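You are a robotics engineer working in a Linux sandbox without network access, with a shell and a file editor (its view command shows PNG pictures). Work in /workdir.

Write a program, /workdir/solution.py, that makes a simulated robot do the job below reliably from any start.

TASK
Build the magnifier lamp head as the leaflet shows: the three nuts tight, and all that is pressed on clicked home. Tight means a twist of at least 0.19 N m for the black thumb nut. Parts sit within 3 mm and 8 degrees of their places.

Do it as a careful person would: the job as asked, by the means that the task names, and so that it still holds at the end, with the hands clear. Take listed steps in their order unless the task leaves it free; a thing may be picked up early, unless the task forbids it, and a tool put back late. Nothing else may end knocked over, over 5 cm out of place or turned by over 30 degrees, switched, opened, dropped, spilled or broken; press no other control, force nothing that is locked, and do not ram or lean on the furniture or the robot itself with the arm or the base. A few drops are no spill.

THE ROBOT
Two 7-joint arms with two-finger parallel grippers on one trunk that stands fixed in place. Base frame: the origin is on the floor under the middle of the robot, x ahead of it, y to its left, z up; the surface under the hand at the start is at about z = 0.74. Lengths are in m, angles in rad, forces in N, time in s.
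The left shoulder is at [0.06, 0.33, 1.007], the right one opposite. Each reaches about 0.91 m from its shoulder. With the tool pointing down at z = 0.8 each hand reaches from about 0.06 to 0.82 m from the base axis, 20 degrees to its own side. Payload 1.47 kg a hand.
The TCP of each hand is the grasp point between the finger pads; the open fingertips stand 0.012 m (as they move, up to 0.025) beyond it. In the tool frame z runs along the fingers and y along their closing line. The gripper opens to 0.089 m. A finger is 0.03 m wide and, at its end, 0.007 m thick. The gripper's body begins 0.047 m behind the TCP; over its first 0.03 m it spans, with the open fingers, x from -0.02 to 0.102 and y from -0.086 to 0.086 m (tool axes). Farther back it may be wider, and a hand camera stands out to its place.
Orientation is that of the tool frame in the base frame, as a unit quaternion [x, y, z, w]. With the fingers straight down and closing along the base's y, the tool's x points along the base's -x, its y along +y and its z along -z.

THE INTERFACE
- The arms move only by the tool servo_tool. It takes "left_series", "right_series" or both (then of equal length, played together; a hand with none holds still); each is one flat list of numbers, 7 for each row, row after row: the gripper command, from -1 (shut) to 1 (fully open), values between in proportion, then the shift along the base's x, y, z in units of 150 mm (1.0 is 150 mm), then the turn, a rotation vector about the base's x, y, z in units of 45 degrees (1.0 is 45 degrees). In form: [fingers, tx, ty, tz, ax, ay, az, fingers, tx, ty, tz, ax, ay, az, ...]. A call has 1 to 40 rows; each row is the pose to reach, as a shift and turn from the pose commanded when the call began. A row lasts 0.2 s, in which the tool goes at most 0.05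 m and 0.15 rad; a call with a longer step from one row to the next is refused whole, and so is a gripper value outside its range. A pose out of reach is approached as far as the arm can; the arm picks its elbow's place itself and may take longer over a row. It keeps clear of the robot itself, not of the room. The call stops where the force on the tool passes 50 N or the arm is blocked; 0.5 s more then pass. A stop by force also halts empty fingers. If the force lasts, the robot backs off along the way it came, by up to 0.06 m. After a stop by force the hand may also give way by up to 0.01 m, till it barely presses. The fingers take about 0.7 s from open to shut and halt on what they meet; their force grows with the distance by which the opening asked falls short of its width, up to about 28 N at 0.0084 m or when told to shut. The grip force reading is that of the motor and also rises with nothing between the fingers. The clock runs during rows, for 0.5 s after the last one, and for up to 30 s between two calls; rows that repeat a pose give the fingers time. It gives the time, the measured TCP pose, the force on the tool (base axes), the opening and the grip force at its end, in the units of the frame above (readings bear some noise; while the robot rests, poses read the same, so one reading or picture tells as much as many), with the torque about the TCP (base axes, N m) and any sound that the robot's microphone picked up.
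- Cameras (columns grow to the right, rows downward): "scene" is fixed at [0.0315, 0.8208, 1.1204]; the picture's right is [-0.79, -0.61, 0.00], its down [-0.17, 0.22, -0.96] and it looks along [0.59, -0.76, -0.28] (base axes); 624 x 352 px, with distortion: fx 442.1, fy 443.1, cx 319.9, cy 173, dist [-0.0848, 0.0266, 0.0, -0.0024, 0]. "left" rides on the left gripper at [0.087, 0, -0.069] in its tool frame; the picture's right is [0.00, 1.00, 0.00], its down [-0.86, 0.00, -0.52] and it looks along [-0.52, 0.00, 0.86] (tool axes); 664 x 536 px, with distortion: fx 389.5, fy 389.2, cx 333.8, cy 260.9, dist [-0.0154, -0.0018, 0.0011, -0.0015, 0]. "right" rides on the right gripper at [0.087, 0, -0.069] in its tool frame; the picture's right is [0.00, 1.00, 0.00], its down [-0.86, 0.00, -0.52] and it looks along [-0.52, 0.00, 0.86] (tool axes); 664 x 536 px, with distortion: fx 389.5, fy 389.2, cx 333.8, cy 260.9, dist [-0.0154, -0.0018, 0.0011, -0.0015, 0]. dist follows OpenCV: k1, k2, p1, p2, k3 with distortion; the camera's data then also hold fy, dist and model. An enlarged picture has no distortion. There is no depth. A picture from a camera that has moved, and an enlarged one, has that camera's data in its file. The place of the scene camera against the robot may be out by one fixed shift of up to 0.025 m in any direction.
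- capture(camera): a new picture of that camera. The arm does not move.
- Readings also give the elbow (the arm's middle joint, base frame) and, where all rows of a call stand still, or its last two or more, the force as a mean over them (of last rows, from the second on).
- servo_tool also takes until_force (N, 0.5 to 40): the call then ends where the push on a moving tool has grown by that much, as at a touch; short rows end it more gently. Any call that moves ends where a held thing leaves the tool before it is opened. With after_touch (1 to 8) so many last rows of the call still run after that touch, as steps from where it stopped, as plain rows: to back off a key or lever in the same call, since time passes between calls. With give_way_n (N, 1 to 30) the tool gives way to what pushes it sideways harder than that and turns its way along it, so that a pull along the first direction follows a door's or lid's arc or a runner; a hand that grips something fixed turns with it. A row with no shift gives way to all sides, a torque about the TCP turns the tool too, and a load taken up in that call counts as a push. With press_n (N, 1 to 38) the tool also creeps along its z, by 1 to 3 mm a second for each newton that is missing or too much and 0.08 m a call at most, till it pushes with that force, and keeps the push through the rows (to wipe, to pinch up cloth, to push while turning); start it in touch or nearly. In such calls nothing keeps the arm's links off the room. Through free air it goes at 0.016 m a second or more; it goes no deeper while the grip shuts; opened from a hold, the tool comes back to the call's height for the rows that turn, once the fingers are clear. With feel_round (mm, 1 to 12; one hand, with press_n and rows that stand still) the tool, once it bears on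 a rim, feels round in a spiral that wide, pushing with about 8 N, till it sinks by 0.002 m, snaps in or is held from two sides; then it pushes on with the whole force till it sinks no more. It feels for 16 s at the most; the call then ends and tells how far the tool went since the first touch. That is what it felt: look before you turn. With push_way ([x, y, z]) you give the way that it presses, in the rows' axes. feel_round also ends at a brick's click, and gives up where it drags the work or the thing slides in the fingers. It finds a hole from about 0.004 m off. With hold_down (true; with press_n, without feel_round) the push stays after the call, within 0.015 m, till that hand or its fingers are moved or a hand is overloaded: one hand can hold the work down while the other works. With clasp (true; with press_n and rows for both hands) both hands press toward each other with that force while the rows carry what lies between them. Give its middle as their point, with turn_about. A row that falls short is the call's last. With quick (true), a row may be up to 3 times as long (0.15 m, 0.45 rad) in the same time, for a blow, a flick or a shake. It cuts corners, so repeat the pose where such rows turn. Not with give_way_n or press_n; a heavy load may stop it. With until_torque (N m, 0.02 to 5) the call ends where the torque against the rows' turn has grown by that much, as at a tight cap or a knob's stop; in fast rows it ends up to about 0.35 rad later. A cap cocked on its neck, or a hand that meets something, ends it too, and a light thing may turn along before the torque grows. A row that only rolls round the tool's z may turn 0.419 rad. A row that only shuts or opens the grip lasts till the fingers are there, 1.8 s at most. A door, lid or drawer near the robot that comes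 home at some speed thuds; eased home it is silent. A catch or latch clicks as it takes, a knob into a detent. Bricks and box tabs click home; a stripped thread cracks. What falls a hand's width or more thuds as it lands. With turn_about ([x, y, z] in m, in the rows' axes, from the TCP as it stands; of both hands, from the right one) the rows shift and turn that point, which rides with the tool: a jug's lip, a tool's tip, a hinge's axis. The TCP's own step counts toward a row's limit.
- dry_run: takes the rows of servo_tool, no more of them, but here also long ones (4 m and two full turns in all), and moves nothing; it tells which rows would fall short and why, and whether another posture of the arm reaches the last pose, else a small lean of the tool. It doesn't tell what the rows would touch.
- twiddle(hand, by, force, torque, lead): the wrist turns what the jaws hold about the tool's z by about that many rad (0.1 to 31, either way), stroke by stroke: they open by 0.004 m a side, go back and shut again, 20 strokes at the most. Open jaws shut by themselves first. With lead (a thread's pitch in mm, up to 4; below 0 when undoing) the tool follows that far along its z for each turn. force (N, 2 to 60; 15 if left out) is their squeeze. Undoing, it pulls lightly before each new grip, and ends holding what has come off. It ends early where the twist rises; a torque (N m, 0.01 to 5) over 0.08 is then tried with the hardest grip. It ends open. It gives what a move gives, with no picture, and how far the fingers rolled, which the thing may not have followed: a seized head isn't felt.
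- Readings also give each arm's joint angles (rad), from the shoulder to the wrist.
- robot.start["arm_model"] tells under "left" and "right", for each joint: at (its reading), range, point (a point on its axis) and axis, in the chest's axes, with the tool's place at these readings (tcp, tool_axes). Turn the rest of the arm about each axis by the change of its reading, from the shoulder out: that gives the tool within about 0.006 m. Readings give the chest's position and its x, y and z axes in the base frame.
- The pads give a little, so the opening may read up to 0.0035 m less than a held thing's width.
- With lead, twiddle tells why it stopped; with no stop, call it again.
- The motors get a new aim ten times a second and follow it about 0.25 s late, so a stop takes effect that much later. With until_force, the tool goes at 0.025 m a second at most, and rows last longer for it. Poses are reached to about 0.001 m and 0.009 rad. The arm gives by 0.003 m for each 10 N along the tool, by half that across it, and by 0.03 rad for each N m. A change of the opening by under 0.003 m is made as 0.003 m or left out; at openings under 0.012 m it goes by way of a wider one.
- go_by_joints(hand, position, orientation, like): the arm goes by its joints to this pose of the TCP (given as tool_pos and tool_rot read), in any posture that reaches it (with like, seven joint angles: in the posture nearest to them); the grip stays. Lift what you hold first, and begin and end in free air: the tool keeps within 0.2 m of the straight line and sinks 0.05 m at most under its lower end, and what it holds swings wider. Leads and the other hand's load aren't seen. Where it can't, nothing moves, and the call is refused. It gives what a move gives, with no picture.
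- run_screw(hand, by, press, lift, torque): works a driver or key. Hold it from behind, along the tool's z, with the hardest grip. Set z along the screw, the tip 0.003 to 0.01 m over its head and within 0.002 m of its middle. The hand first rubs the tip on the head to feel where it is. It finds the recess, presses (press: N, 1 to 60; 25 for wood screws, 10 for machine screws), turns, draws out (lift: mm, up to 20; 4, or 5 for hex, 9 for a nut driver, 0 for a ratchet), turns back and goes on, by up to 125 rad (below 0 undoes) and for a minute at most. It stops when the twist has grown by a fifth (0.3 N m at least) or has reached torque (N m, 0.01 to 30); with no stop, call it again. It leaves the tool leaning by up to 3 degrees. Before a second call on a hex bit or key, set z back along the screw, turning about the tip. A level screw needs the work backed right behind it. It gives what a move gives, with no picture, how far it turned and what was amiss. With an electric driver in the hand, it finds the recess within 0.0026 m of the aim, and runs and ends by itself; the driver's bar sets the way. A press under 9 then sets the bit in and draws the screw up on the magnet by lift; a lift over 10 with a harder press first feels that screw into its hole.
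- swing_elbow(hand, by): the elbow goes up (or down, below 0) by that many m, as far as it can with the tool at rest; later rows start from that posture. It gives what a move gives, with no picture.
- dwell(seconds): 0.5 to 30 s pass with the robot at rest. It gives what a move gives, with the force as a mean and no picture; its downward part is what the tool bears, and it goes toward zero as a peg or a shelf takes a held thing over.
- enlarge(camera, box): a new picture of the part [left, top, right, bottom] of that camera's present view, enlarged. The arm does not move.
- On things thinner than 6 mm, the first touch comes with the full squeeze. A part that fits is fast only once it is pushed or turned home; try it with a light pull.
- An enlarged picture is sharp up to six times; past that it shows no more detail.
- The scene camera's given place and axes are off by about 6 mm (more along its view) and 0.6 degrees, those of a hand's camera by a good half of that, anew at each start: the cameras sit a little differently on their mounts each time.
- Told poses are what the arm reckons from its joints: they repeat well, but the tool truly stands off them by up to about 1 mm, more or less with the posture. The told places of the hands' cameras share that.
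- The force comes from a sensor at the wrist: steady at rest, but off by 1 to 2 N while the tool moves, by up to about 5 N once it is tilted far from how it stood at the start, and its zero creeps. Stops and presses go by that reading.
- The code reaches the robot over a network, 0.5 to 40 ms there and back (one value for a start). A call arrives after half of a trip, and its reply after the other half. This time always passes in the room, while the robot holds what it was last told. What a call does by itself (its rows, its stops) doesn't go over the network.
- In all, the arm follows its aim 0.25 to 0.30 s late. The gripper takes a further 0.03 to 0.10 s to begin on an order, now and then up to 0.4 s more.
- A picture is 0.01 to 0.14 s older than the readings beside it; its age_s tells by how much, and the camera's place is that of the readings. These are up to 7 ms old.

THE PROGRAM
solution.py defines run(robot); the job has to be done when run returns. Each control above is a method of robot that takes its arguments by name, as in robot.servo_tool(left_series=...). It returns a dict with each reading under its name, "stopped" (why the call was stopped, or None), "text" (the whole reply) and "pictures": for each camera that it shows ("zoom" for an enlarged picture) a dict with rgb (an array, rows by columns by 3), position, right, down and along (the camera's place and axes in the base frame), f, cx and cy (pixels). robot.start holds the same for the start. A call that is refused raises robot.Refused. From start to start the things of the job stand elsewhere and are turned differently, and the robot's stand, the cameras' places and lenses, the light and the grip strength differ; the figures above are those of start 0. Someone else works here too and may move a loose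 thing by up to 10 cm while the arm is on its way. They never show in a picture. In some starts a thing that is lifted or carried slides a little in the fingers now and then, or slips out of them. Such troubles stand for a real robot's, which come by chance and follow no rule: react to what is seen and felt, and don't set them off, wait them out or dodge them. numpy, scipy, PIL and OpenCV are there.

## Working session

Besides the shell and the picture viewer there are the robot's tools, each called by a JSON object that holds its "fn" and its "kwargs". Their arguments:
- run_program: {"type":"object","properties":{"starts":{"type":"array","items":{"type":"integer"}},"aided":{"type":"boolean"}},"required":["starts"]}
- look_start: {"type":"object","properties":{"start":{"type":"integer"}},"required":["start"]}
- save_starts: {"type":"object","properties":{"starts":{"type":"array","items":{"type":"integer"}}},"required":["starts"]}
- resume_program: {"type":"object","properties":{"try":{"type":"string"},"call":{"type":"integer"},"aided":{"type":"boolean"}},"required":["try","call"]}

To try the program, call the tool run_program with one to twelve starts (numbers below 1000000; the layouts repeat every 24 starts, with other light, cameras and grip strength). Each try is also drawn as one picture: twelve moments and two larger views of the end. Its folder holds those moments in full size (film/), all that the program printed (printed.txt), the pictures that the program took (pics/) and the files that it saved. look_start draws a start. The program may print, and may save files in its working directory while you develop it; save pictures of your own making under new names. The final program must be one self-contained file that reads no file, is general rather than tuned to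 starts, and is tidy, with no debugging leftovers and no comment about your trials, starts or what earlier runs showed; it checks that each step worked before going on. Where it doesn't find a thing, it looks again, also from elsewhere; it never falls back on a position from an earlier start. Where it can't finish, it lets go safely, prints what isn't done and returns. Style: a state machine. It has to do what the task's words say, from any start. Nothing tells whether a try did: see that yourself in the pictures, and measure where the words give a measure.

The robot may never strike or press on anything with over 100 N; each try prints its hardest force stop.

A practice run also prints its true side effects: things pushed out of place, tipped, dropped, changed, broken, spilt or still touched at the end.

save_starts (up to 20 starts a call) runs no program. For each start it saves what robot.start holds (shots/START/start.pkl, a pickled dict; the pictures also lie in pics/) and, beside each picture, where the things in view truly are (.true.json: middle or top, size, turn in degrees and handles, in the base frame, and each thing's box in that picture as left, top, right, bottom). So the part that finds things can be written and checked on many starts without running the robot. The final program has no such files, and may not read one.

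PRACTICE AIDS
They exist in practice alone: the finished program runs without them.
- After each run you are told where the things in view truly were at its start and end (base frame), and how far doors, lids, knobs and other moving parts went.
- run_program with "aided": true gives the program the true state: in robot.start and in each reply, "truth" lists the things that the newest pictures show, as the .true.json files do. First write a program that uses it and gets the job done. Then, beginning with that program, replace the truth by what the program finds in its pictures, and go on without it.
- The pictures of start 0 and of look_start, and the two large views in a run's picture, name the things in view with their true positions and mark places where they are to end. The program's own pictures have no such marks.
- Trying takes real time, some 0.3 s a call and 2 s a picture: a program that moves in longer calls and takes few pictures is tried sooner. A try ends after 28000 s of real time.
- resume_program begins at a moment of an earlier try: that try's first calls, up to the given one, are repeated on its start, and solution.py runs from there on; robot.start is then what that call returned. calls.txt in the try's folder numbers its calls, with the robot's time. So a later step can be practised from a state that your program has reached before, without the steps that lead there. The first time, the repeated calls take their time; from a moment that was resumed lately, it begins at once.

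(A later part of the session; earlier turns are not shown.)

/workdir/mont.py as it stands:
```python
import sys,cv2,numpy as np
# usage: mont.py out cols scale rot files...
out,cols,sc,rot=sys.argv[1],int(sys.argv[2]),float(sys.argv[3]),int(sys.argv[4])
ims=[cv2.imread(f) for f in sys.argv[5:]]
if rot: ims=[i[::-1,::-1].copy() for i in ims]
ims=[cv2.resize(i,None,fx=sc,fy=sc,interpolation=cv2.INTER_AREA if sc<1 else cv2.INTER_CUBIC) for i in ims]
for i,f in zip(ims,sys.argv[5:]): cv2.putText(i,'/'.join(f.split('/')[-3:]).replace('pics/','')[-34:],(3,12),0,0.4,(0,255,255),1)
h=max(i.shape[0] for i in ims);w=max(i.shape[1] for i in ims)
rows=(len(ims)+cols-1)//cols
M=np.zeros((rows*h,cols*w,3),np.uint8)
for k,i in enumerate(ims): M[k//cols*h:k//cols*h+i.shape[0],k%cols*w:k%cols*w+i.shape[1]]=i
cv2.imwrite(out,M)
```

View /tmp/a.png

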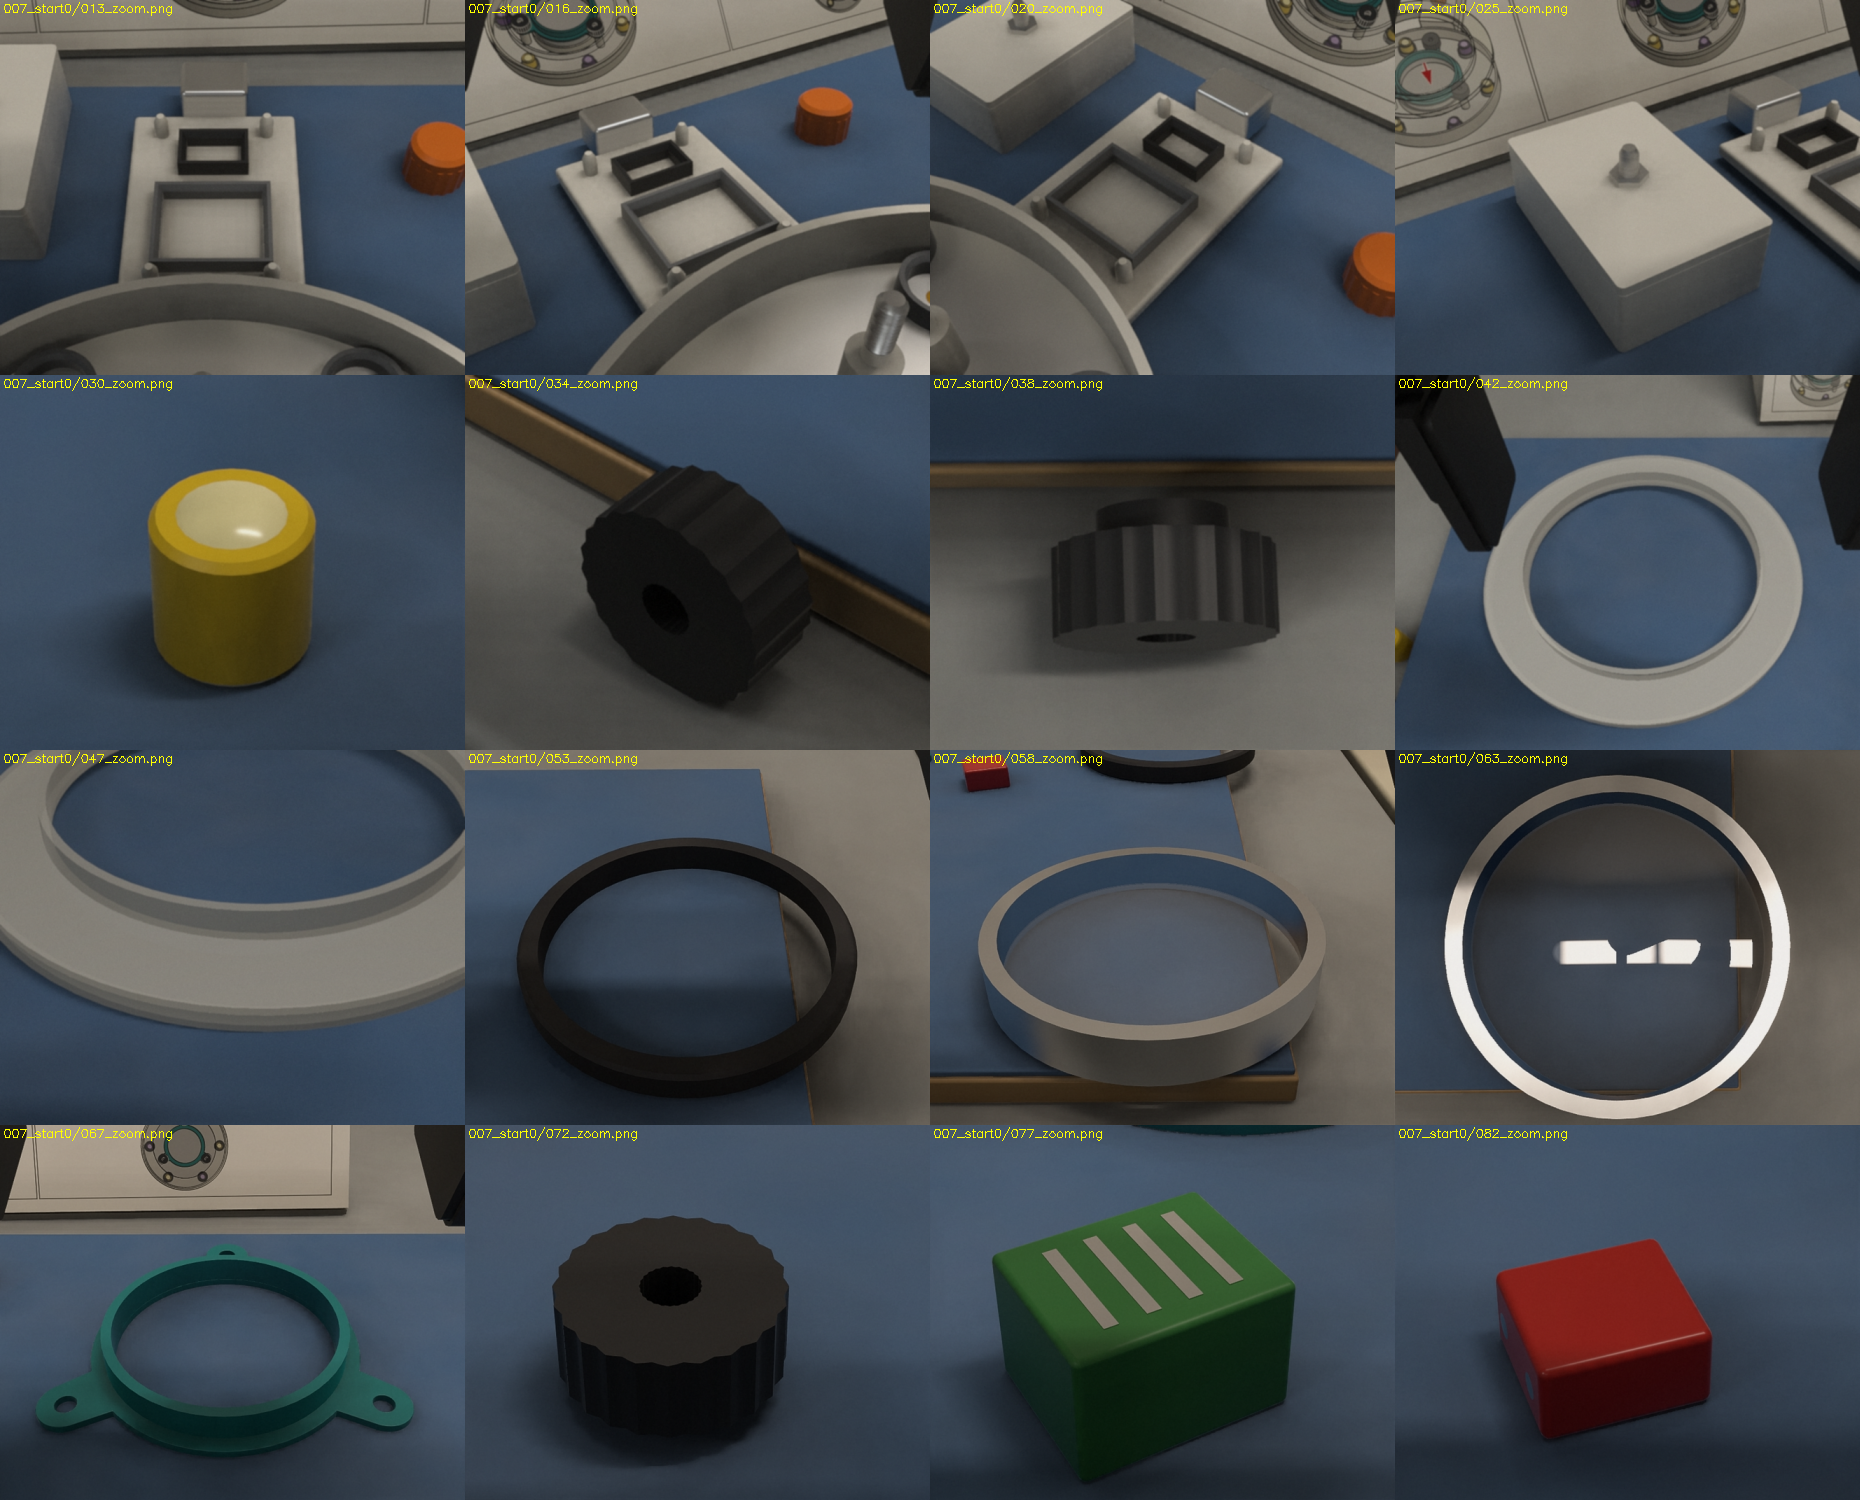

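```bash
cd /workdir && cat > dev/layouts.py <<'E'
import json,glob,pickle,numpy as np
ab={'cushion ring':'CU','magnifier lens':'LE','clamp ring':'CL','black thumb nut':'N','yellow bulb unit':'Y','purple bulb unit':'P','lamp driver':'DR','red plug-in fuse':'FU','neck hood':'HO','dimmer knob':'KN','diffuser ring':'DI'}
def things(s):
    T={}
    for f in glob.glob(f'/workdir/shots/{s}/pics/*.true.json'):
        for t in json.load(open(f))['things']: T[(t['name'],tuple(t['centre']))]=t
    return sorted(T.values(),key=lambda t:list(ab).index(t['name']) if t['name'] in ab else 99)
if __name__=='__main__':
  for s in range(20):
    print(s,' '.join(f"{ab.get(t['name'],t['name'])}({t['centre'][0]*1000:.0f},{t['centre'][1]*1000:.0f},{t['centre'][2]*1000-700:.0f}"+(f" T{t['tilt']}" if t['tilt']>2 else '')+(f" y{t['yaw']:.0f}" if t['tilt']>2 or t['name'] in('neck hood','clamp ring') else '')+")" for t in things(s)))
E
python3 dev/layouts.py
```

```text
0 CU(712,-314,54) LE(526,-309,57) CL(741,-133,56 y-90) N(473,191,52 T90 y92) N(467,-19,47) N(567,-191,57) Y(539,197,59) Y(626,469,49) Y(502,287,59) P(489,345,59) P(509,425,59) P(552,475,49) DR(612,-116,60) FU(669,-230,55 T90 y-161) HO(769,137,68 y-90) KN(769,-21,58)
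1 CU(789,-276,54) LE(636,-300,57) CL(741,-133,56 y-90) N(541,-93,57) N(476,37,49 T23 y29) N(630,-188,57) Y(564,212,59) Y(488,293,59) Y(522,344,59) P(565,258,59) P(496,422,59) P(472,343,49) DR(630,-93,60) FU(548,-252,55 T90 y-62) HO(769,137,68 y-90) KN(769,-21,58)
2 CU(746,-273,54) LE(601,-279,57) CL(741,-133,56 y-90) N(471,-248,52 T90 y-90) N(531,-143,57) N(502,-185,57) Y(567,191,59) Y(495,474,49) Y(468,436,49 T90 y89) P(466,89,49) P(537,467,49) P(521,388,59) DR(828,-268,56 T22 y121) FU(498,-301,55 T90 y154) HO(769,137,68 y-90) KN(769,-21,58)
3 CU(785,-181,54) LE(621,-173,57) CL(741,-33,56 y-90) N(503,25,57) N(531,-43,57) N(504,-104,57) Y(648,307,59) Y(505,402,59) Y(466,391,49) P(496,519,59) P(539,473,59) P(490,582,49 T90 y8) DR(594,21,60) FU(606,-68,59) HO(769,237,68 y-90) KN(645,-34,58)
4 CU(740,-235,54) LE(621,-223,57) CL(741,-83,56 y-90) N(561,-40,57) N(569,-305,49 T20 y17) N(606,-126,57) Y(539,247,59) Y(647,504,59) Y(488,237,59) P(473,334,49) P(496,463,59) P(489,375,59) DR(466,-96,50) FU(537,-99,55 T90 y-1) HO(769,187,68 y-90) KN(474,99,52 T34 y-12)
5 CU(779,-214,54) LE(574,-128,57) CL(721,-26,56 y-84) N(514,15,57) N(531,-43,57) N(497,-144,57) Y(562,286,59) Y(561,476,59) Y(617,573,49) P(537,427,59) P(510,473,59) DR(622,2,60) FU(686,-137,55 T90 y-82) HO(769,237,68 y-90) KN(769,79,58) DI(696,419,59)
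6 CU(746,-323,54) LE(621,-323,57) CL(741,-183,56 y-90) N(475,-174,49 T25 y50) N(603,-193,57) N(541,-355,57) Y(539,147,59) Y(467,398,49) Y(498,250,59) P(473,-125,49 T90 y92) P(466,353,49 T90 y-88) P(558,398,59) DR(469,104,50) FU(569,-251,55 T90 y119) HO(769,87,68 y-90) KN(769,-71,58)
7 CU(746,-223,54) LE(621,-223,57) CL(676,-82,56 y105) N(576,-33,57) N(489,-85,57) N(531,-202,57) Y(648,239,59) Y(459,80,49 T90 y85) Y(506,410,59) P(560,337,59) P(557,525,49) P(465,305,49 T90 y100) DR(774,-305,57 T21 y118) FU(572,-150,55 T90 y106) HO(769,187,68 y-90) KN(798,-33,58)
8 CU(746,-273,54) LE(497,-283,57) CL(741,-133,56 y-90) N(473,20,47) N(626,-322,57) N(644,-157,57) Y(539,197,59) Y(539,362,59) Y(468,326,49 T90 y91) P(476,283,49) P(628,477,49) P(499,377,59) DR(566,-136,60) FU(641,-235,55 T90 y-127) HO(769,137,68 y-90) KN(769,-21,58)
9 CU(783,-354,54) LE(671,-323,57) CL(810,-182,56 y93) N(640,-403,49 T22 y-18) N(551,-155,57) N(589,-307,57) Y(653,138,59) Y(514,302,49 T90 y-92) Y(575,217,59) P(552,337,59) P(520,41,49) P(538,419,49) DR(696,-150,60) FU(719,-207,55 T90 y122) HO(819,87,68 y-90) KN(819,-71,58)
10 CU(760,-275,54) LE(563,-289,57) CL(741,-133,56 y-90) N(632,-97,57) N(476,-78,49 T21 y-2) N(644,-245,57) Y(539,197,59) Y(499,311,59) Y(668,467,49 T90 y1) P(511,247,59) P(502,404,59) P(499,210,59) DR(460,-136,53 T90 y111) FU(626,-150,55 T90 y171) HO(769,137,68 y-90) KN(769,-21,58)
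11 CU(545,-349,54) LE(730,-312,57) CL(791,-183,56 y-90) N(597,197,57) N(522,52,47) N(563,-254,57) Y(681,159,59) Y(576,417,49) Y(542,302,59) P(517,420,49) P(518,135,49) P(664,209,59) DR(519,-147,55 T33 y-56) FU(686,-237,55 T90 y-142) HO(819,87,68 y-90) KN(701,-182,58)
12 CU(646,-373,54) LE(525,-404,57) CL(641,-233,56 y-90) N(370,-193,52 T90 y-102) N(632,-459,47) N(439,-340,57) Y(439,97,59) Y(455,271,59) Y(431,366,49) P(379,363,49) P(400,317,59) P(367,223,49) DR(374,-263,57 T21 y134) FU(449,-384,55 T90 y20) HO(669,37,68 y-90) KN(669,-121,58)
13 CU(745,-403,54) LE(621,-373,57) CL(741,-233,56 y-90) N(535,-434,57) N(575,-200,57) N(649,-248,57) Y(652,118,59) Y(520,373,49) Y(492,93,59) P(505,287,59) P(494,241,59) P(714,133,59) DR(468,-322,55 T21 y165) FU(519,-277,55 T90 y-28) HO(769,37,68 y-90) KN(638,-199,58)
14 CU(791,-268,54) LE(527,-292,57) CL(741,-133,56 y-90) N(478,-175,52 T57 y106) N(469,-107,47) N(625,-192,57) Y(577,184,59) Y(467,96,49) Y(530,477,49 T90 y178) P(549,282,59) P(469,208,49 T90 y-88) P(491,404,59) DR(667,-339,60) FU(711,-227,55 T90 y26) HO(769,137,68 y-90) KN(769,-21,58)
15 CU(646,-373,54) LE(491,-411,57) CL(625,-244,56 y89) N(375,-50,49 T24 y86) N(431,-243,57) N(566,-381,57) Y(539,127,59) Y(368,59,49) Y(574,141,59) P(398,249,59) P(377,187,49) P(399,137,59) DR(459,-194,60) FU(404,-304,55 T90 y-145) HO(669,37,68 y-90) KN(669,-121,58)
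16 CU(546,-373,54) LE(421,-373,57) CL(531,-241,56 y-102) N(276,-262,49 T23 y-65) N(376,-198,57) N(342,-273,57) Y(356,91,59) Y(270,323,49) Y(331,217,59) P(277,101,49) P(270,299,49 T90 y-89) P(364,263,59) DR(269,-105,55 T21 y-7) FU(312,-359,55 T90 y-161) HO(569,37,68 y-90) KN(631,-312,48)
17 CU(646,-373,54) LE(457,-384,57) CL(665,-229,56 y-169) N(729,-361,47) N(395,-233,57) N(468,-305,57) Y(549,86,59) Y(416,289,59) Y(497,350,59) P(434,175,59) P(402,250,59) P(414,94,59) DR(662,-458,55 T27 y173) FU(542,-319,55 T90 y-106) HO(669,37,68 y-90) KN(669,-121,58)
18 CU(800,-276,54) LE(518,-291,57) CL(741,-133,56 y-90) N(629,-135,57) N(473,-107,47) N(656,-216,57) Y(539,197,59) Y(474,183,49) Y(461,249,49 T90 y89) P(488,318,59) P(493,416,59) P(548,481,49 T90 y-4) DR(586,-79,60) FU(645,-274,55 T90 y68) HO(769,137,68 y-90) KN(469,69,48)
19 CU(621,-400,54) LE(418,-387,57) CL(641,-233,56 y-90) N(553,-234,57) N(372,-195,47) N(403,-294,57) Y(439,97,59) Y(413,292,59) Y(530,377,49 T90 y-1) P(390,355,59) P(371,279,49) P(372,169,49 T90 y-89) DR(356,-98,50) FU(694,-329,55 T90 y-137) HO(669,37,68 y-90) KN(669,-121,58)
```

```bash
cd /workdir && python3 mont.py /tmp/a.png 5 0.56 1 $(for s in 1 2 3 4 5 6 7 8 9 10 11 12 13 14 15 16 17 18 19 25; do echo shots/$s/pics/000_left.png; done); python3 - <<'E'
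import pickle
S=pickle.load(open('/workdir/shots/3/start.pkl','rb'))
print(S.keys()); print({k:(v if k!='rgb' else v.shape) for k,v in S['pictures']['left'].items()}); print(S['arm_model']['left'])
E
```

```text
dict_keys(['stopped', 'text', 'time_s', 'left_tool_pos', 'left_tool_rot', 'left_contact_force', 'left_torque', 'left_finger_gap', 'left_grasp_force', 'left_joint angles', 'left_elbow', 'right_tool_pos', 'right_tool_rot', 'right_contact_force', 'right_torque', 'right_finger_gap', 'right_grasp_force', 'right_joint angles', 'right_elbow', 'chest position', 'chest axes', 'pictures', 'arm_model'])
{'position': array([0.3812, 0.2573, 1.0675]), 'right': array([-0.0021,  1.    ,  0.0011]), 'down': array([0.8549, 0.0012, 0.5189]), 'along': array([ 0.5189,  0.0021, -0.8549]), 'f': 389.5, 'cx': 333.8, 'cy': 260.9, 'fy': 389.2, 'dist': array([-0.0154, -0.0018,  0.0011, -0.0015,  0.    ]), 'model': 'radial', 'age_s': 0.03, 'rgb': (536, 664, 3)}
{'at': [0.61767, -0.22131, -0.40701, 2.16718, -0.09442, 1.17984, -2.8852], 'range': [[-3.05433, 3.05433], [-2.02458, 2.05949], [-3.05433, 3.05433], [-0.05236, 3.15905], [-3.05433, 3.05433], [-1.65806, 3.10669], [-3.05433, 3.05433]], 'point': [[0.06, 0.33, 0.0], [0.06, 0.33, 0.0], [0.0076, 0.3672, 0.2859], [0.058, 0.3569, 0.2964], [0.3946, 0.2765, 0.2372], [0.3946, 0.2765, 0.2372], [0.4681, 0.2573, 0.1402]], 'axis': [[0.0, 0.0, -1.0], [0.5792, 0.8152, 0.0], [0.1789, -0.1271, -0.9756], [0.2171, 0.9723, -0.0868], [-0.8944, 0.2338, 0.3812], [0.253, 0.9675, 0.0003], [0.0001, -0.0003, 1.0]], 'slides': [False, False, False, False, False, False, False], 'tcp': [0.4681, 0.2573, -0.0096], 'tool_axes': [[-1.0, -0.0006, 0.0001], [-0.0006, 1.0, 0.0003], [-0.0001, 0.0003, -1.0]]}
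```

View /tmp/a.png

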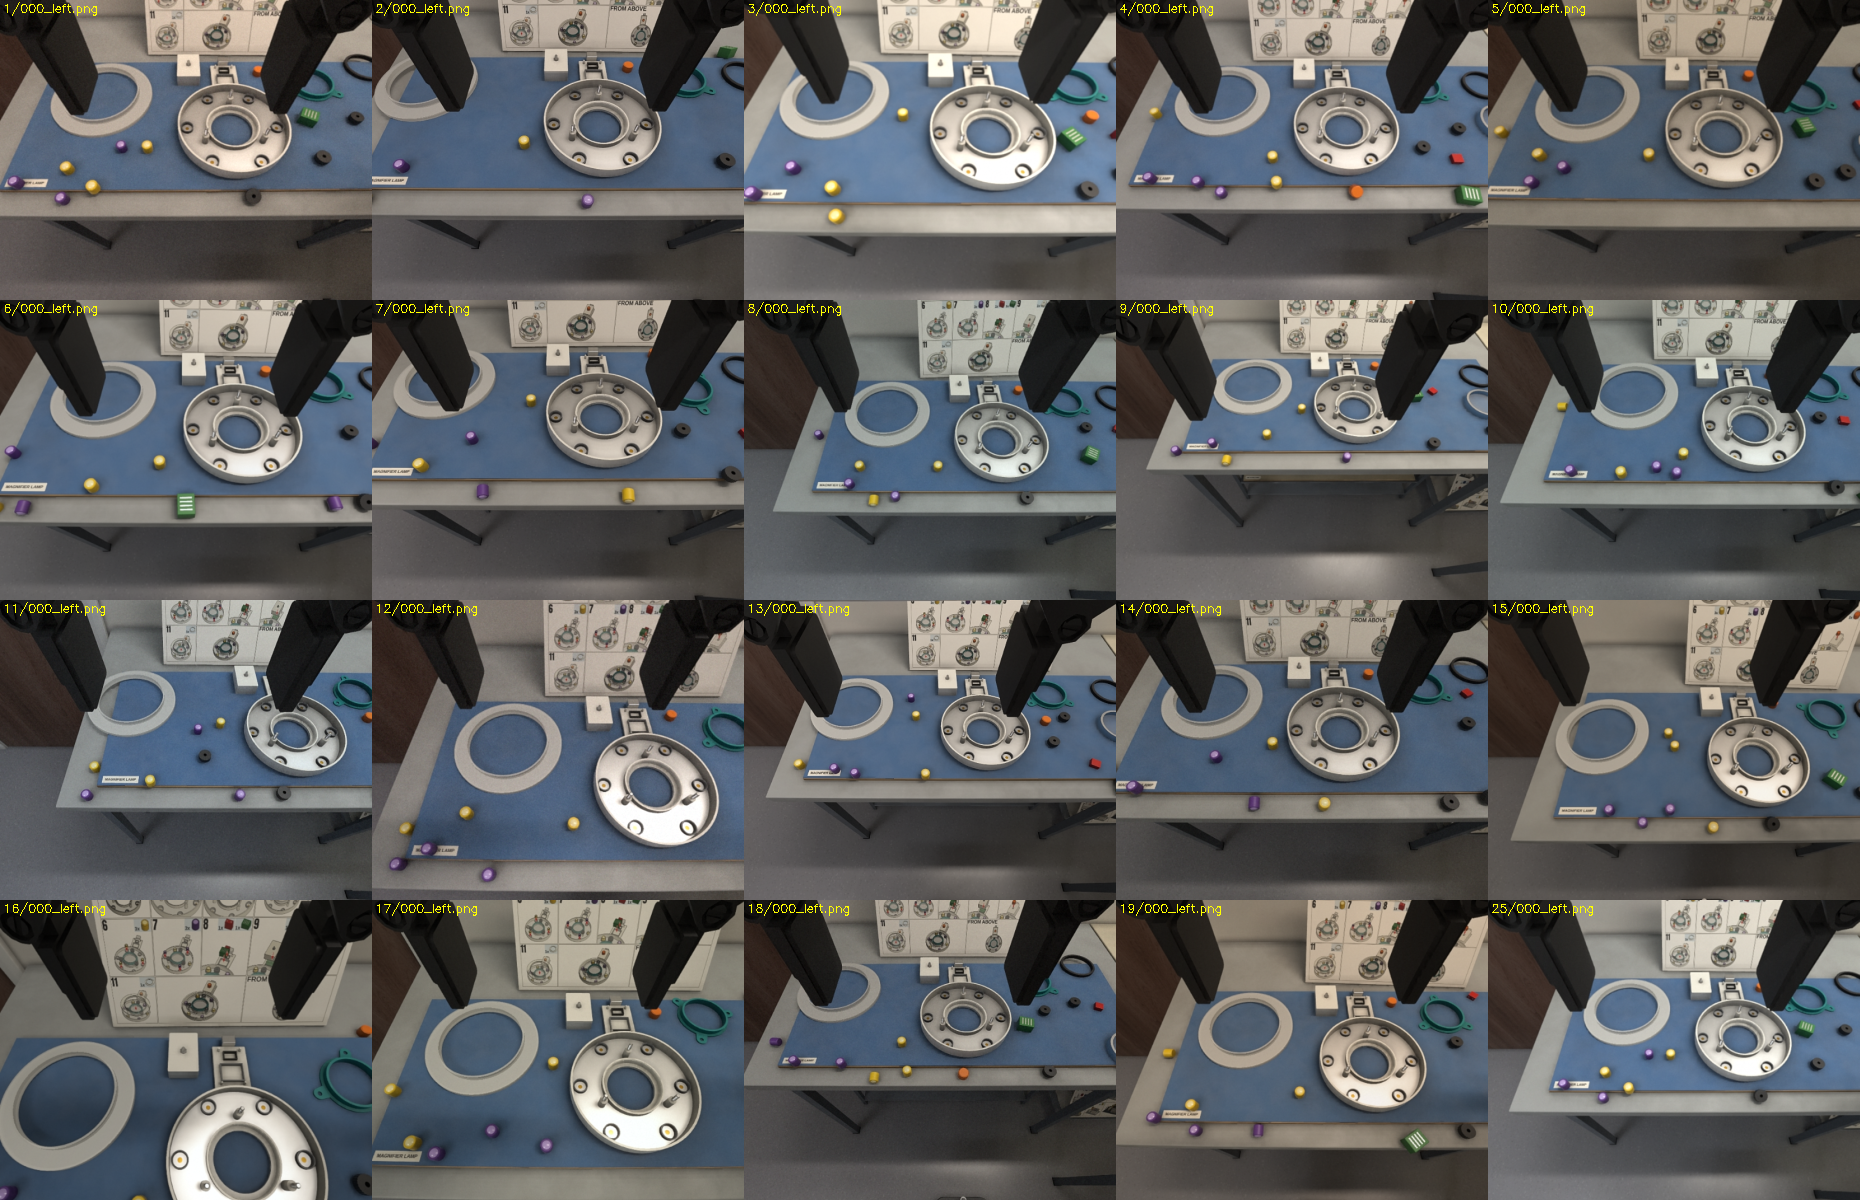

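```bash
cd /workdir && cat > dev/top.py <<'E'
import pickle,sys,cv2,numpy as np
ims=[]
for s in sys.argv[1:]:
    S=pickle.load(open(f'/workdir/shots/{s}/start.pkl','rb'))
    xs=np.arange(1.05,0.35,-0.0015); ys=np.arange(0.7,-0.65,-0.0015)
    X,Y=np.meshgrid(xs,ys,indexing='ij'); P=np.stack([X,Y,0*X+0.745],-1)
    out=np.zeros(X.shape+(3,),np.uint8)
    for h in('left','right'):
        p=S['pictures'][h]; q=(P-p['position'])@np.array([p['right'],p['down'],p['along']]).T
        uv=(q[...,:2]/q[...,2:]*p['f']+[p['cx'],p['cy']]).astype(np.float32)
        im=cv2.remap(p['rgb'],uv[...,0],uv[...,1],1)
        m=im.sum(2)>out.sum(2)*1.5; out[m]=im[m]
    out=out[...,::-1].copy()
    for x in np.arange(.4,1.05,.1): r=int((1.05-x)/.0015); cv2.line(out,(0,r),(900,r),(0,255,255),1); cv2.putText(out,f'{x:.1f}',(0,r),0,.4,(0,255,255))
    for y in np.arange(-.6,.7,.1): r=int((.7-y)/.0015); cv2.line(out,(r,455),(r,470),(0,255,255),1); cv2.putText(out,f'{y:.1f}',(r,450),0,.4,(0,255,255))
    ims.append(out)
cv2.imwrite('/tmp/a.png',np.vstack([np.hstack(ims[i:i+2]) for i in range(0,len(ims),2)]))
E
python3 dev/top.py 18 25 10 14; python3 mont.py /tmp/b.png 3 0.9 0 shots/{0,3,8,9,12,18}/pics/000_scene.png
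```

```text
(no output)
```

View /tmp/a.png

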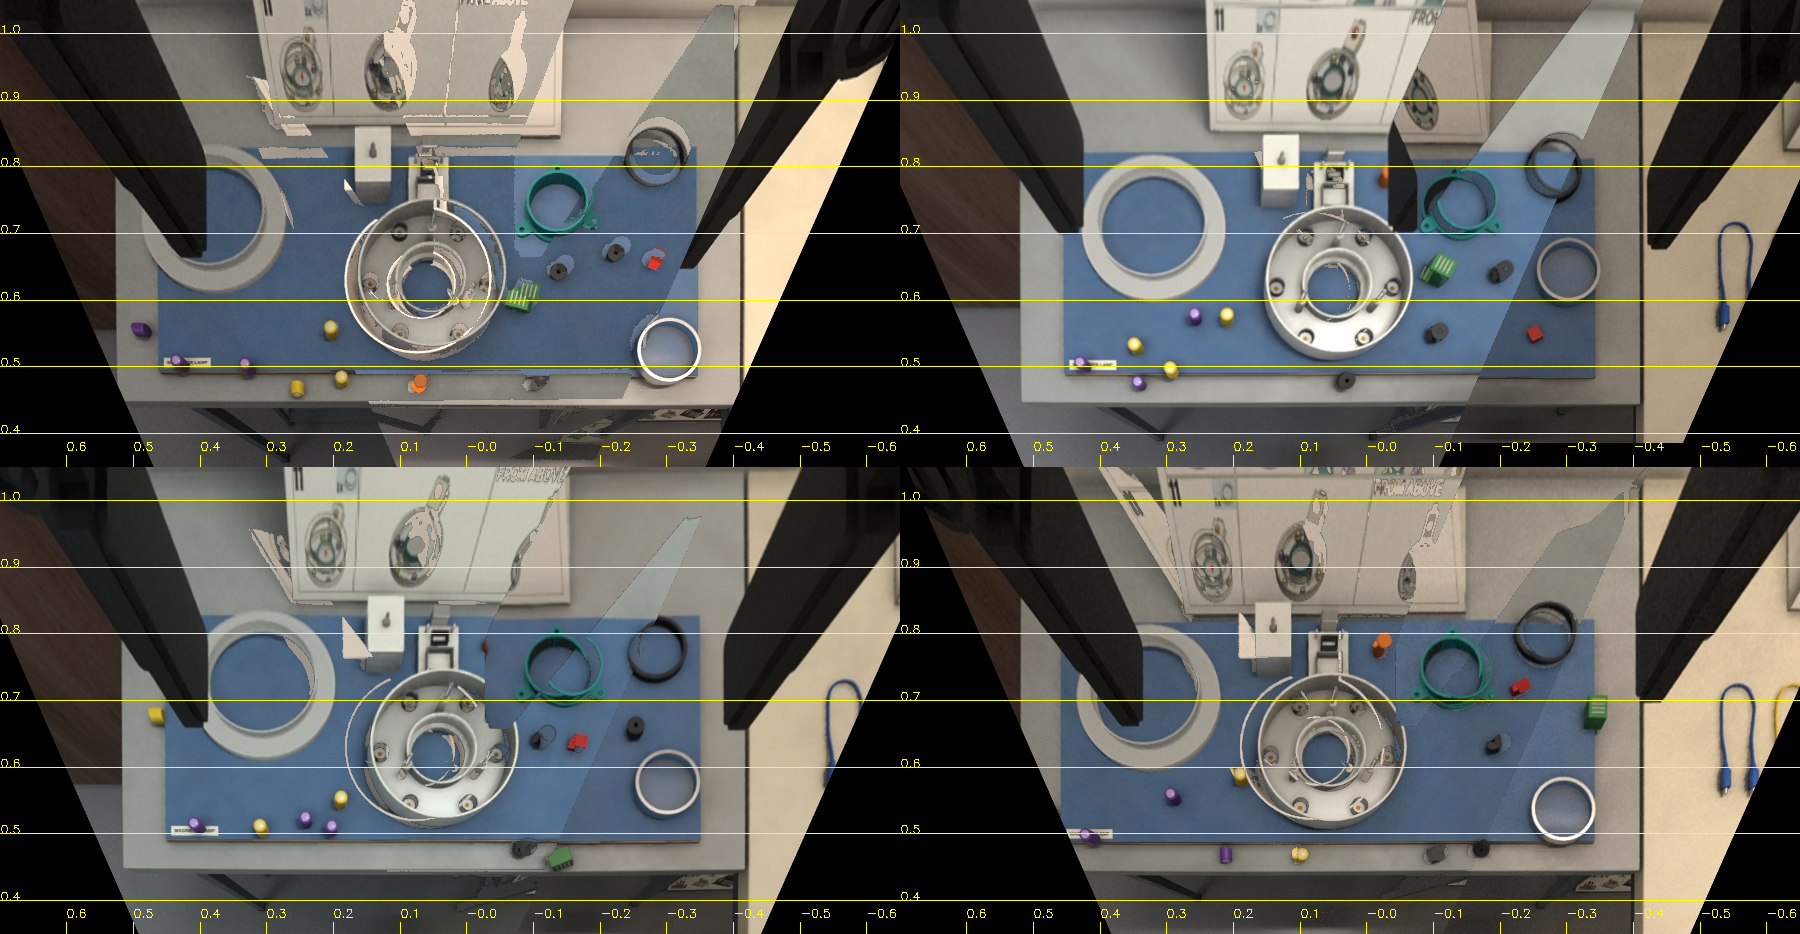

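View /tmp/b.png

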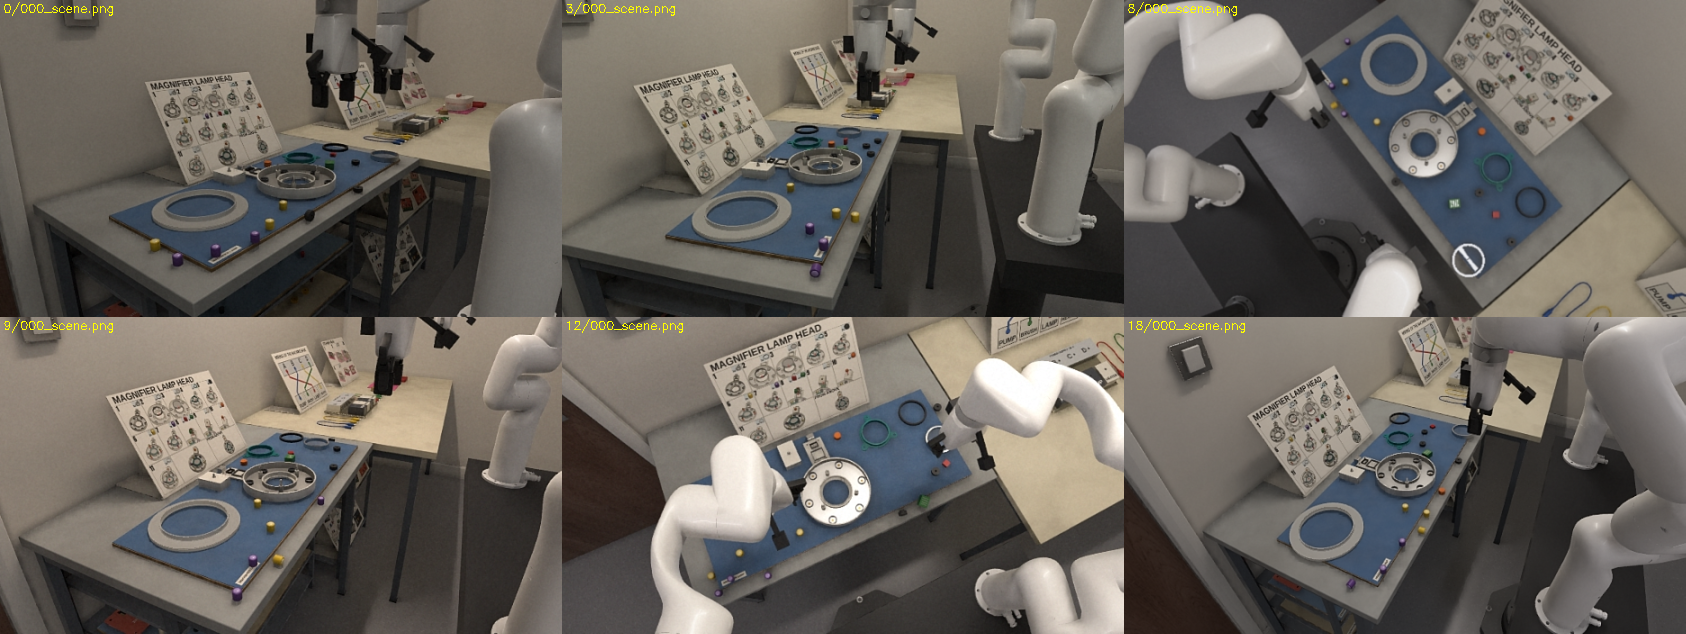

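```bash
mkdir -p /workdir/src && cd /workdir/src && cat > a_geometry.py <<'E'
"""Builds the magnifier lamp head in the order of its leaflet.

The file runs from the general to the particular: poses and solids, the parts, the cameras and
the fitting of parts to pictures, the arms, what is known of the bench, the choice of grasps,
and last the state machine that does the job.  Lengths are in m unless they are marked MM.
"""
import enum
import itertools
from dataclasses import dataclass, field

import cv2
import numpy as np
from scipy.optimize import least_squares
from scipy.spatial.transform import Rotation

MM = 0.001
DEG = np.pi / 180
UP = np.array([0.0, 0.0, 1.0])
TABLE_Z = 0.740
MAT_Z = 0.750


# ---------------------------------------------------------------------------------------------
# Poses and solids
# ---------------------------------------------------------------------------------------------

def turn(vector):
    return Rotation.from_rotvec(np.asarray(vector, float)).as_matrix()


def turn_vector(matrix):
    return Rotation.from_matrix(matrix).as_rotvec()


def turn_onto(a, b):
    """The smallest turn that takes the unit vector a to b, as a rotation vector."""
    axis = np.cross(a, b)
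    sine = np.linalg.norm(axis)
    return (axis / sine if sine > 1e-9 else np.array([1.0, 0, 0])) * np.arctan2(sine, a @ b)


def heading(angle):
    return np.array([np.cos(angle), np.sin(angle), 0.0])


def azimuth(vector):
    return np.arctan2(vector[1], vector[0])


def wrap(angle, period=2 * np.pi):
    return (angle + period / 2) % period - period / 2


def apart(a, b):
    """The distance between two points as seen from above."""
    return float(np.hypot(a[0] - b[0], a[1] - b[1]))


class Pose:
    """A rigid motion.  pose @ other chains two of them; pose @ points moves points."""

    def __init__(self, p=(0, 0, 0), R=np.eye(3)):
        self.p = np.array(p, float)
        self.R = np.array(R, float)

    def __matmul__(self, other):
        if isinstance(other, Pose):
            return Pose(self.R @ other.p + self.p, self.R @ other.R)
        return np.asarray(other) @ self.R.T + self.p

    def inverse(self):
        return Pose(-self.p @ self.R, self.R.T)

    def shifted(self, by):
        return Pose(self.p + by, self.R)

    def at_height(self, z):
        return Pose((self.p[0], self.p[1], z), self.R)

    def nudged(self, step):
        """Shifted by step[:3] and turned about its origin by step[3:], in the outer axes."""
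        return Pose(self.p + step[:3], turn(step[3:]) @ self.R)

    @property
    def yaw(self):
        return azimuth(self.R[:, 0])

    @property
    def tilt(self):
        return float(np.arccos(np.clip(self.R[2, 2], -1, 1)))


def level(p=(0, 0, 0), yaw=0.0):
    return Pose(p, turn(UP * yaw))


def attitude(yaw, pitch=0.0):
    """A tool that points down with its camera looking along yaw; pitch raises the camera."""
    return turn(UP * yaw) @ turn((0, -pitch, 0)) @ np.diag([-1.0, 1.0, -1.0])


def lean_and_yaw(R):
    """Splits a tool's attitude so that R = turn(lean) @ attitude(yaw)."""
    lean = turn_onto(-UP, R[:, 2])
    return lean, azimuth(-(turn(-lean) @ R)[:, 0])
E
cat > d_arm.py <<'E'


# ---------------------------------------------------------------------------------------------
# The arms
# ---------------------------------------------------------------------------------------------

WIDE_OPEN = 0.0888
TRAVEL_Z = 0.865
WRIST_BEHIND = 0.2468
WRIST_ASIDE = 0.076
WRIST_REACH = 0.649


class Trouble(Exception):
    """A move or a look did not come out as it had to."""


class Arm:
    """One arm with its gripper and its camera."""

    def __init__(self, robot, side, readings):
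        self.robot, self.side, self.readings = robot, side, readings
        self.sign = 1 if side == "left" else -1
        chest = Pose(readings["chest position"], np.transpose(readings["chest axes"]))
        self.shoulder = chest @ readings["arm_model"][side]["point"][0]
        self.opening = WIDE_OPEN
        self.stopped = None
        self.snapped = False
        picture = readings["pictures"][side]
        self.lens = View(picture, self.pose, self.gap, Pose())
        self.mount = self.pose.inverse() @ self.lens.camera
        self.correction = Pose()

    def reading(self, name):
        return np.array(self.readings[f"{self.side}_{name}"], float)

    @property
    def pose(self):
        rotation = Rotation.from_quat(self.reading("tool_rot"))
        return Pose(self.reading("tool_pos"), rotation.as_matrix())

    @property
    def gap(self):
        return float(self.reading("finger_gap"))

    @property
    def force(self):
        return self.reading("contact_force")

    # What the arm can reach

    def slack(self, pose):
        """How much farther the arm could stretch with the tool at this pose."""
        along = pose.R[:, 2]
        out = pose.p - WRIST_BEHIND * along - self.shoulder
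        across = np.linalg.norm(out - (out @ along) * along)
        return WRIST_REACH - np.hypot(across - WRIST_ASIDE, out @ along)

    def twist(self, pose):
        """About how far the last joint stands from the lower end of its one turn."""
        lean, yaw = lean_and_yaw(pose.R)
        out = pose.p - WRIST_BEHIND * pose.R[:, 2] - self.shoulder
        forearm = heading(azimuth(out)) - 0.3 * UP
        return (yaw - azimuth(turn(-lean) @ forearm)) % (2 * np.pi)

    def comfort(self, pose):
        """At least 0 where the pose is in reach; 1 where it is far from all limits."""
        twist = self.twist(pose)
        return min(1.0, (self.slack(pose) - 4 * MM) / 0.04,
                   (min(twist, 2 * np.pi - twist) - 10 * DEG) / (30 * DEG))

    def can_reach(self, goals):
        """Asks the robot whether the hand can travel to these poses one after the other."""
        here = start = self.pose
        path = []
        for goal in goals:
            path += self.route(here, goal, stride=0.3, swing=0.8)
            here = goal
        try:
            reply = self.robot.dry_run(**self.series(path[:40], start))
        except self.robot.Refused:
            return False
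        self.dry = reply
        return "short" not in reply["text"]

    # Paths

    def line(self, a, b, stride=0.045, swing=0.14):
        """Poses from a to b, turning the way that keeps the last joint within its range."""
        (lean_a, yaw_a), (lean_b, yaw_b) = lean_and_yaw(a.R), lean_and_yaw(b.R)
        needed = self.twist(b) - self.twist(a)
        roll = needed + wrap(yaw_b - yaw_a - needed)
        if apart(a.p, b.p) < 0.02 and abs(wrap(roll)) < 0.1:
            roll = wrap(roll)
        count = max(np.linalg.norm(b.p - a.p) / stride,
                    np.hypot(1.2 * np.linalg.norm(lean_b - lean_a), roll) / swing, 1)
        return [Pose(a.p + t * (b.p - a.p),
                     turn(lean_a + t * (lean_b - lean_a)) @ attitude(yaw_a + t * roll))
                for t in np.linspace(0, 1, int(np.ceil(count)) + 1)[1:]]

    def route(self, a, b, **pace):
        """Poses from a to b: up, across at a safe height, and down."""
        corners = [a] + [end.at_height(TRAVEL_Z) for end in (a, b) if end.p[2] < TRAVEL_Z] + [b]
        return [pose for p, q in zip(corners, corners[1:]) for pose in self.line(p, q, **pace)]

    def rows(self, steps):
        fingers = float(np.clip(2 * self.opening / WIDE_OPEN - 1, -1, 1))
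        return {f"{self.side}_series": [float(value) for shift, rotation in steps for value in
                                        (fingers, *(shift / 0.15), *(rotation / (np.pi / 4)))]}

    def series(self, path, start):
        return self.rows([(pose.p - start.p, turn_vector(pose.R @ start.R.T)) for pose in path])

    # Moves

    def servo(self, series, **options):
        reply = self.robot.servo_tool(**series, **options)
        self.readings.update(reply)
        self.stopped = reply["stopped"]
        heard = reply["text"].partition("heard")[2]
        self.snapped = self.snapped or "snap" in heard or "click" in heard

    def follow(self, path, **options):
        """Runs a path in calls of at most 40 rows and less than half a turn each."""
        start = self.pose
        while path:
            turns = [np.linalg.norm(turn_vector(pose.R @ start.R.T)) for pose in path[:40]]
            count = next((i for i, angle in enumerate(turns) if angle > 2.9), len(turns))
            self.servo(self.series(path[:count], start), **options)
            if self.stopped:
                return
            start, path = path[count - 1], path[count:]

    def miss(self, goal):
        return (np.linalg.norm(goal.p - self.pose.p),
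                np.linalg.norm(turn_vector(goal.R @ self.pose.R.T)))

    def travel(self, goal):
        self.follow(self.route(self.pose, goal))
        distance, angle = self.miss(goal)
        if self.stopped or distance > 0.02 or angle > 0.1:
            raise Trouble(f"the {self.side} hand did not get where it was sent")

    def move(self, goal, stride=0.045, **options):
        self.follow(self.line(self.pose, goal, stride), **options)

    def shift(self, by, stride=0.045, **options):
        self.move(self.pose.shifted(by), stride, **options)

    def settle(self, goal, within=0.3 * MM):
        """Corrects the tool's place until it is this near to the goal, as seen from above."""
        for attempt in range(7):
            off = apart(self.pose.p, goal.p) - within - attempt * 0.04 * MM
            distance, angle = self.miss(goal)
            if off < 0 and distance < 1 * MM and angle < 0.5 * DEG:
                return
            self.move(goal)
        if distance > 3 * MM or angle > 2 * DEG:
            raise Trouble(f"the {self.side} hand does not settle")

    def stay(self, rows=1, **options):
        self.servo(self.rows([(np.zeros(3), np.zeros(3))] * rows), **options)

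    def grip(self, opening):
        self.opening = opening
        self.stay()

    def roll(self, angle, sink=0.0, pace=0.41, **options):
        """Turns the tool about its own axis; above 0 is clockwise as seen from above."""
        axis = self.pose.R[:, 2]
        parts = np.linspace(0, 1, int(np.ceil(abs(angle) / pace)) + 1)[1:]
        if len(parts):
            self.servo(self.rows([(axis * sink * t, axis * angle * t) for t in parts]), **options)

    def park(self):
        home = self.shoulder + (0.23, 0.12 * self.sign, 0.0)
        if np.linalg.norm(self.pose.p - home) > 0.02:
            twist = np.clip(self.twist(self.pose), 60 * DEG, 300 * DEG)
            self.travel(Pose(home, attitude(azimuth(home - self.shoulder) + twist)))

    # Looks

    def look(self, centre=None, radius=None):
        """A picture of the whole view, or an enlarged one of a ball about this centre."""
        height, width = self.lens.rgb.shape[:2]
        box = np.array([0.0, 0.0, width, height])
        if centre is not None:
            point = (self.pose @ self.mount @ self.correction).inverse() @ centre
            half = np.minimum(self.lens.f * radius / point[2] * np.array([width / height, 1]),
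                              box[2:] / 2)
            middle = np.clip(point[:2] / point[2] * self.lens.f + self.lens.c, half, box[2:] - half)
            box = np.concatenate([middle - half, middle + half])
        reply = self.robot.enlarge(camera=self.side, box=[int(round(edge)) for edge in box])
        return View(reply["pictures"]["zoom"], self.pose, self.gap, self.correction)

    def vantage(self, point, yaw, distance, least_lean=0.0):
        """A pose in reach whose tool axis runs through the point, leaning as little as it can."""
        outward = heading(azimuth(point - self.shoulder))
        for lean in np.arange(least_lean, 50 * DEG, 5 * DEG):
            R = turn(np.cross(outward, UP) * lean) @ attitude(yaw)
            pose = Pose(point - distance * R[:, 2], R)
            if self.slack(pose.at_height(max(pose.p[2], TRAVEL_Z))) > 12 * MM:
                break
        return pose

    def yaw_for(self, point, twist):
        return azimuth(point - self.shoulder) + twist
E
cat > ../dev/collect.py <<'E'


class View:
    def __init__(self, picture, tool, gap, correction):
        self.picture=picture; self.rgb=picture['rgb']; self.tool=tool; self.gap=gap
        self.f=picture['f']; self.c=np.array([picture['cx'],picture['cy']])
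        self.camera=Pose(picture['position'],Rotation.from_matrix(np.array([picture['right'],picture['down'],picture['along']]).T).as_matrix())
import pickle
np.set_printoptions(precision=3,suppress=True,linewidth=170)
LOG=[]
def rec(a,label,v):
    p=dict(v.picture); p['rgb']=cv2.imencode('.png',p['rgb'])[1]
    LOG.append(dict(label=label,side=a.side,pic=p,p=v.tool.p,R=v.tool.R,gap=v.gap,joints=a.reading('joint angles'),twist=a.twist(a.pose)))
def run(robot):
    S=dict(robot.start); L=Arm(robot,'left',S); R=Arm(robot,'right',S)
    truth={}
    def note():
        for t in robot.capture(camera='scene')['truth']: truth[(t['name'],tuple(t['centre']))]=t
    for t in robot.start['truth']: truth[(t['name'],tuple(t['centre']))]=t
    orig=robot.enlarge
    class Rb:
        Refused=robot.Refused
        def __getattr__(s,n): return getattr(robot,n)
        def enlarge(s,**k):
            r=orig(**k)
            for t in r.get('truth',[]):
                if not any(u['name']==t['name'] and np.linalg.norm(np.subtract(u['centre'],t['centre']))<0.005 for u in truth.values()): truth[(t['name'],tuple(t['centre']))]=t
            return r
    L.robot=R.robot=Rb()
    try:
        R.park()
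        for a in (L,R):
            a.travel(Pose((0.27,0.14*a.sign,1.13),attitude(np.pi,-45*DEG))); rec(a,'overview',a.look()); a.park()
        hood=[t for t in truth.values() if t['name']=='neck hood'][0]['centre']
        H=np.array([hood[0]-0.163,hood[1]-0.08,0.76])
        for a in (L,R):
            for dy in (0.0,0.17,0.34):
                a.travel(Pose((H[0]-0.21,H[1]+dy*a.sign+0.03*a.sign,1.05),attitude(np.pi,-45*DEG))); rec(a,'survey',a.look())
            for tw,d,lean in ((30,0.17,0),(120,0.17,0),(210,0.17,0),(300,0.17,0),(300,0.10,0),(120,0.10,0),(200,0.14,25)):
                a.travel(a.vantage(H,a.yaw_for(H,tw*DEG),d,lean*DEG)); rec(a,'housing',a.look())
            if a is L:
                for x,y in ((0.55,0.25),(0.65,0.2),(0.4,0.2)):
                    out=[]
                    for tw in (5,15,30,60,90,120,240,270,300,330,345,355):
                        P=np.array([x,y,0.775]); ok=a.can_reach([Pose(P,attitude(a.yaw_for(P,tw*DEG),66*DEG))]); out.append(f"{tw}:{a.dry['text'][:11]}")
                    print(x,y,out)
                print({k:v for k,v in a.dry.items() if k!='truth'})
                a.can_reach([Pose((0.6,0.1,0.8),attitude(1))]); print(a.dry['text'])
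                a.can_reach([Pose((0.9,0.1,0.8),attitude(1))]); print(a.dry['text'])
            rng=np.random.default_rng(0)
            for t in list(truth.values()):
                c=np.array(t['centre'])
                if (c[1]>H[1])!=(a is L): continue
                big=max(t['size'])
                P=c+np.r_[rng.normal(0,0.003,2),0]; P[2]=0.757
                far=c[0]>H[0]+0.13
                tws=(40,160,280) if not far else (20,70,290)
                if a.twist(a.pose)>np.pi: tws=tws[::-1]
                for k,tw in enumerate(tws):
                    g=a.vantage(P,a.yaw_for(P,tw*DEG),0.085 if big<0.2 else 0.14)
                    if k==0: a.travel(g)
                    else: a.roll(-(tw-tws[k-1])*DEG)
                    rec(a,(t['name'],tuple(c)),a.look(P,big*0.6+0.02))
            a.park()
    finally:
        pickle.dump(dict(log=LOG,truth=list(truth.values()),start={k:v for k,v in robot.start.items() if k!='pictures'}),open('data.pkl','wb'))
        print('time',S['time_s'],len(LOG))
E
cd /workdir && cat src/a_geometry.py src/d_arm.py dev/collect.py > solution.py && python3 -c "import solution"
```

```text
(no output)
```

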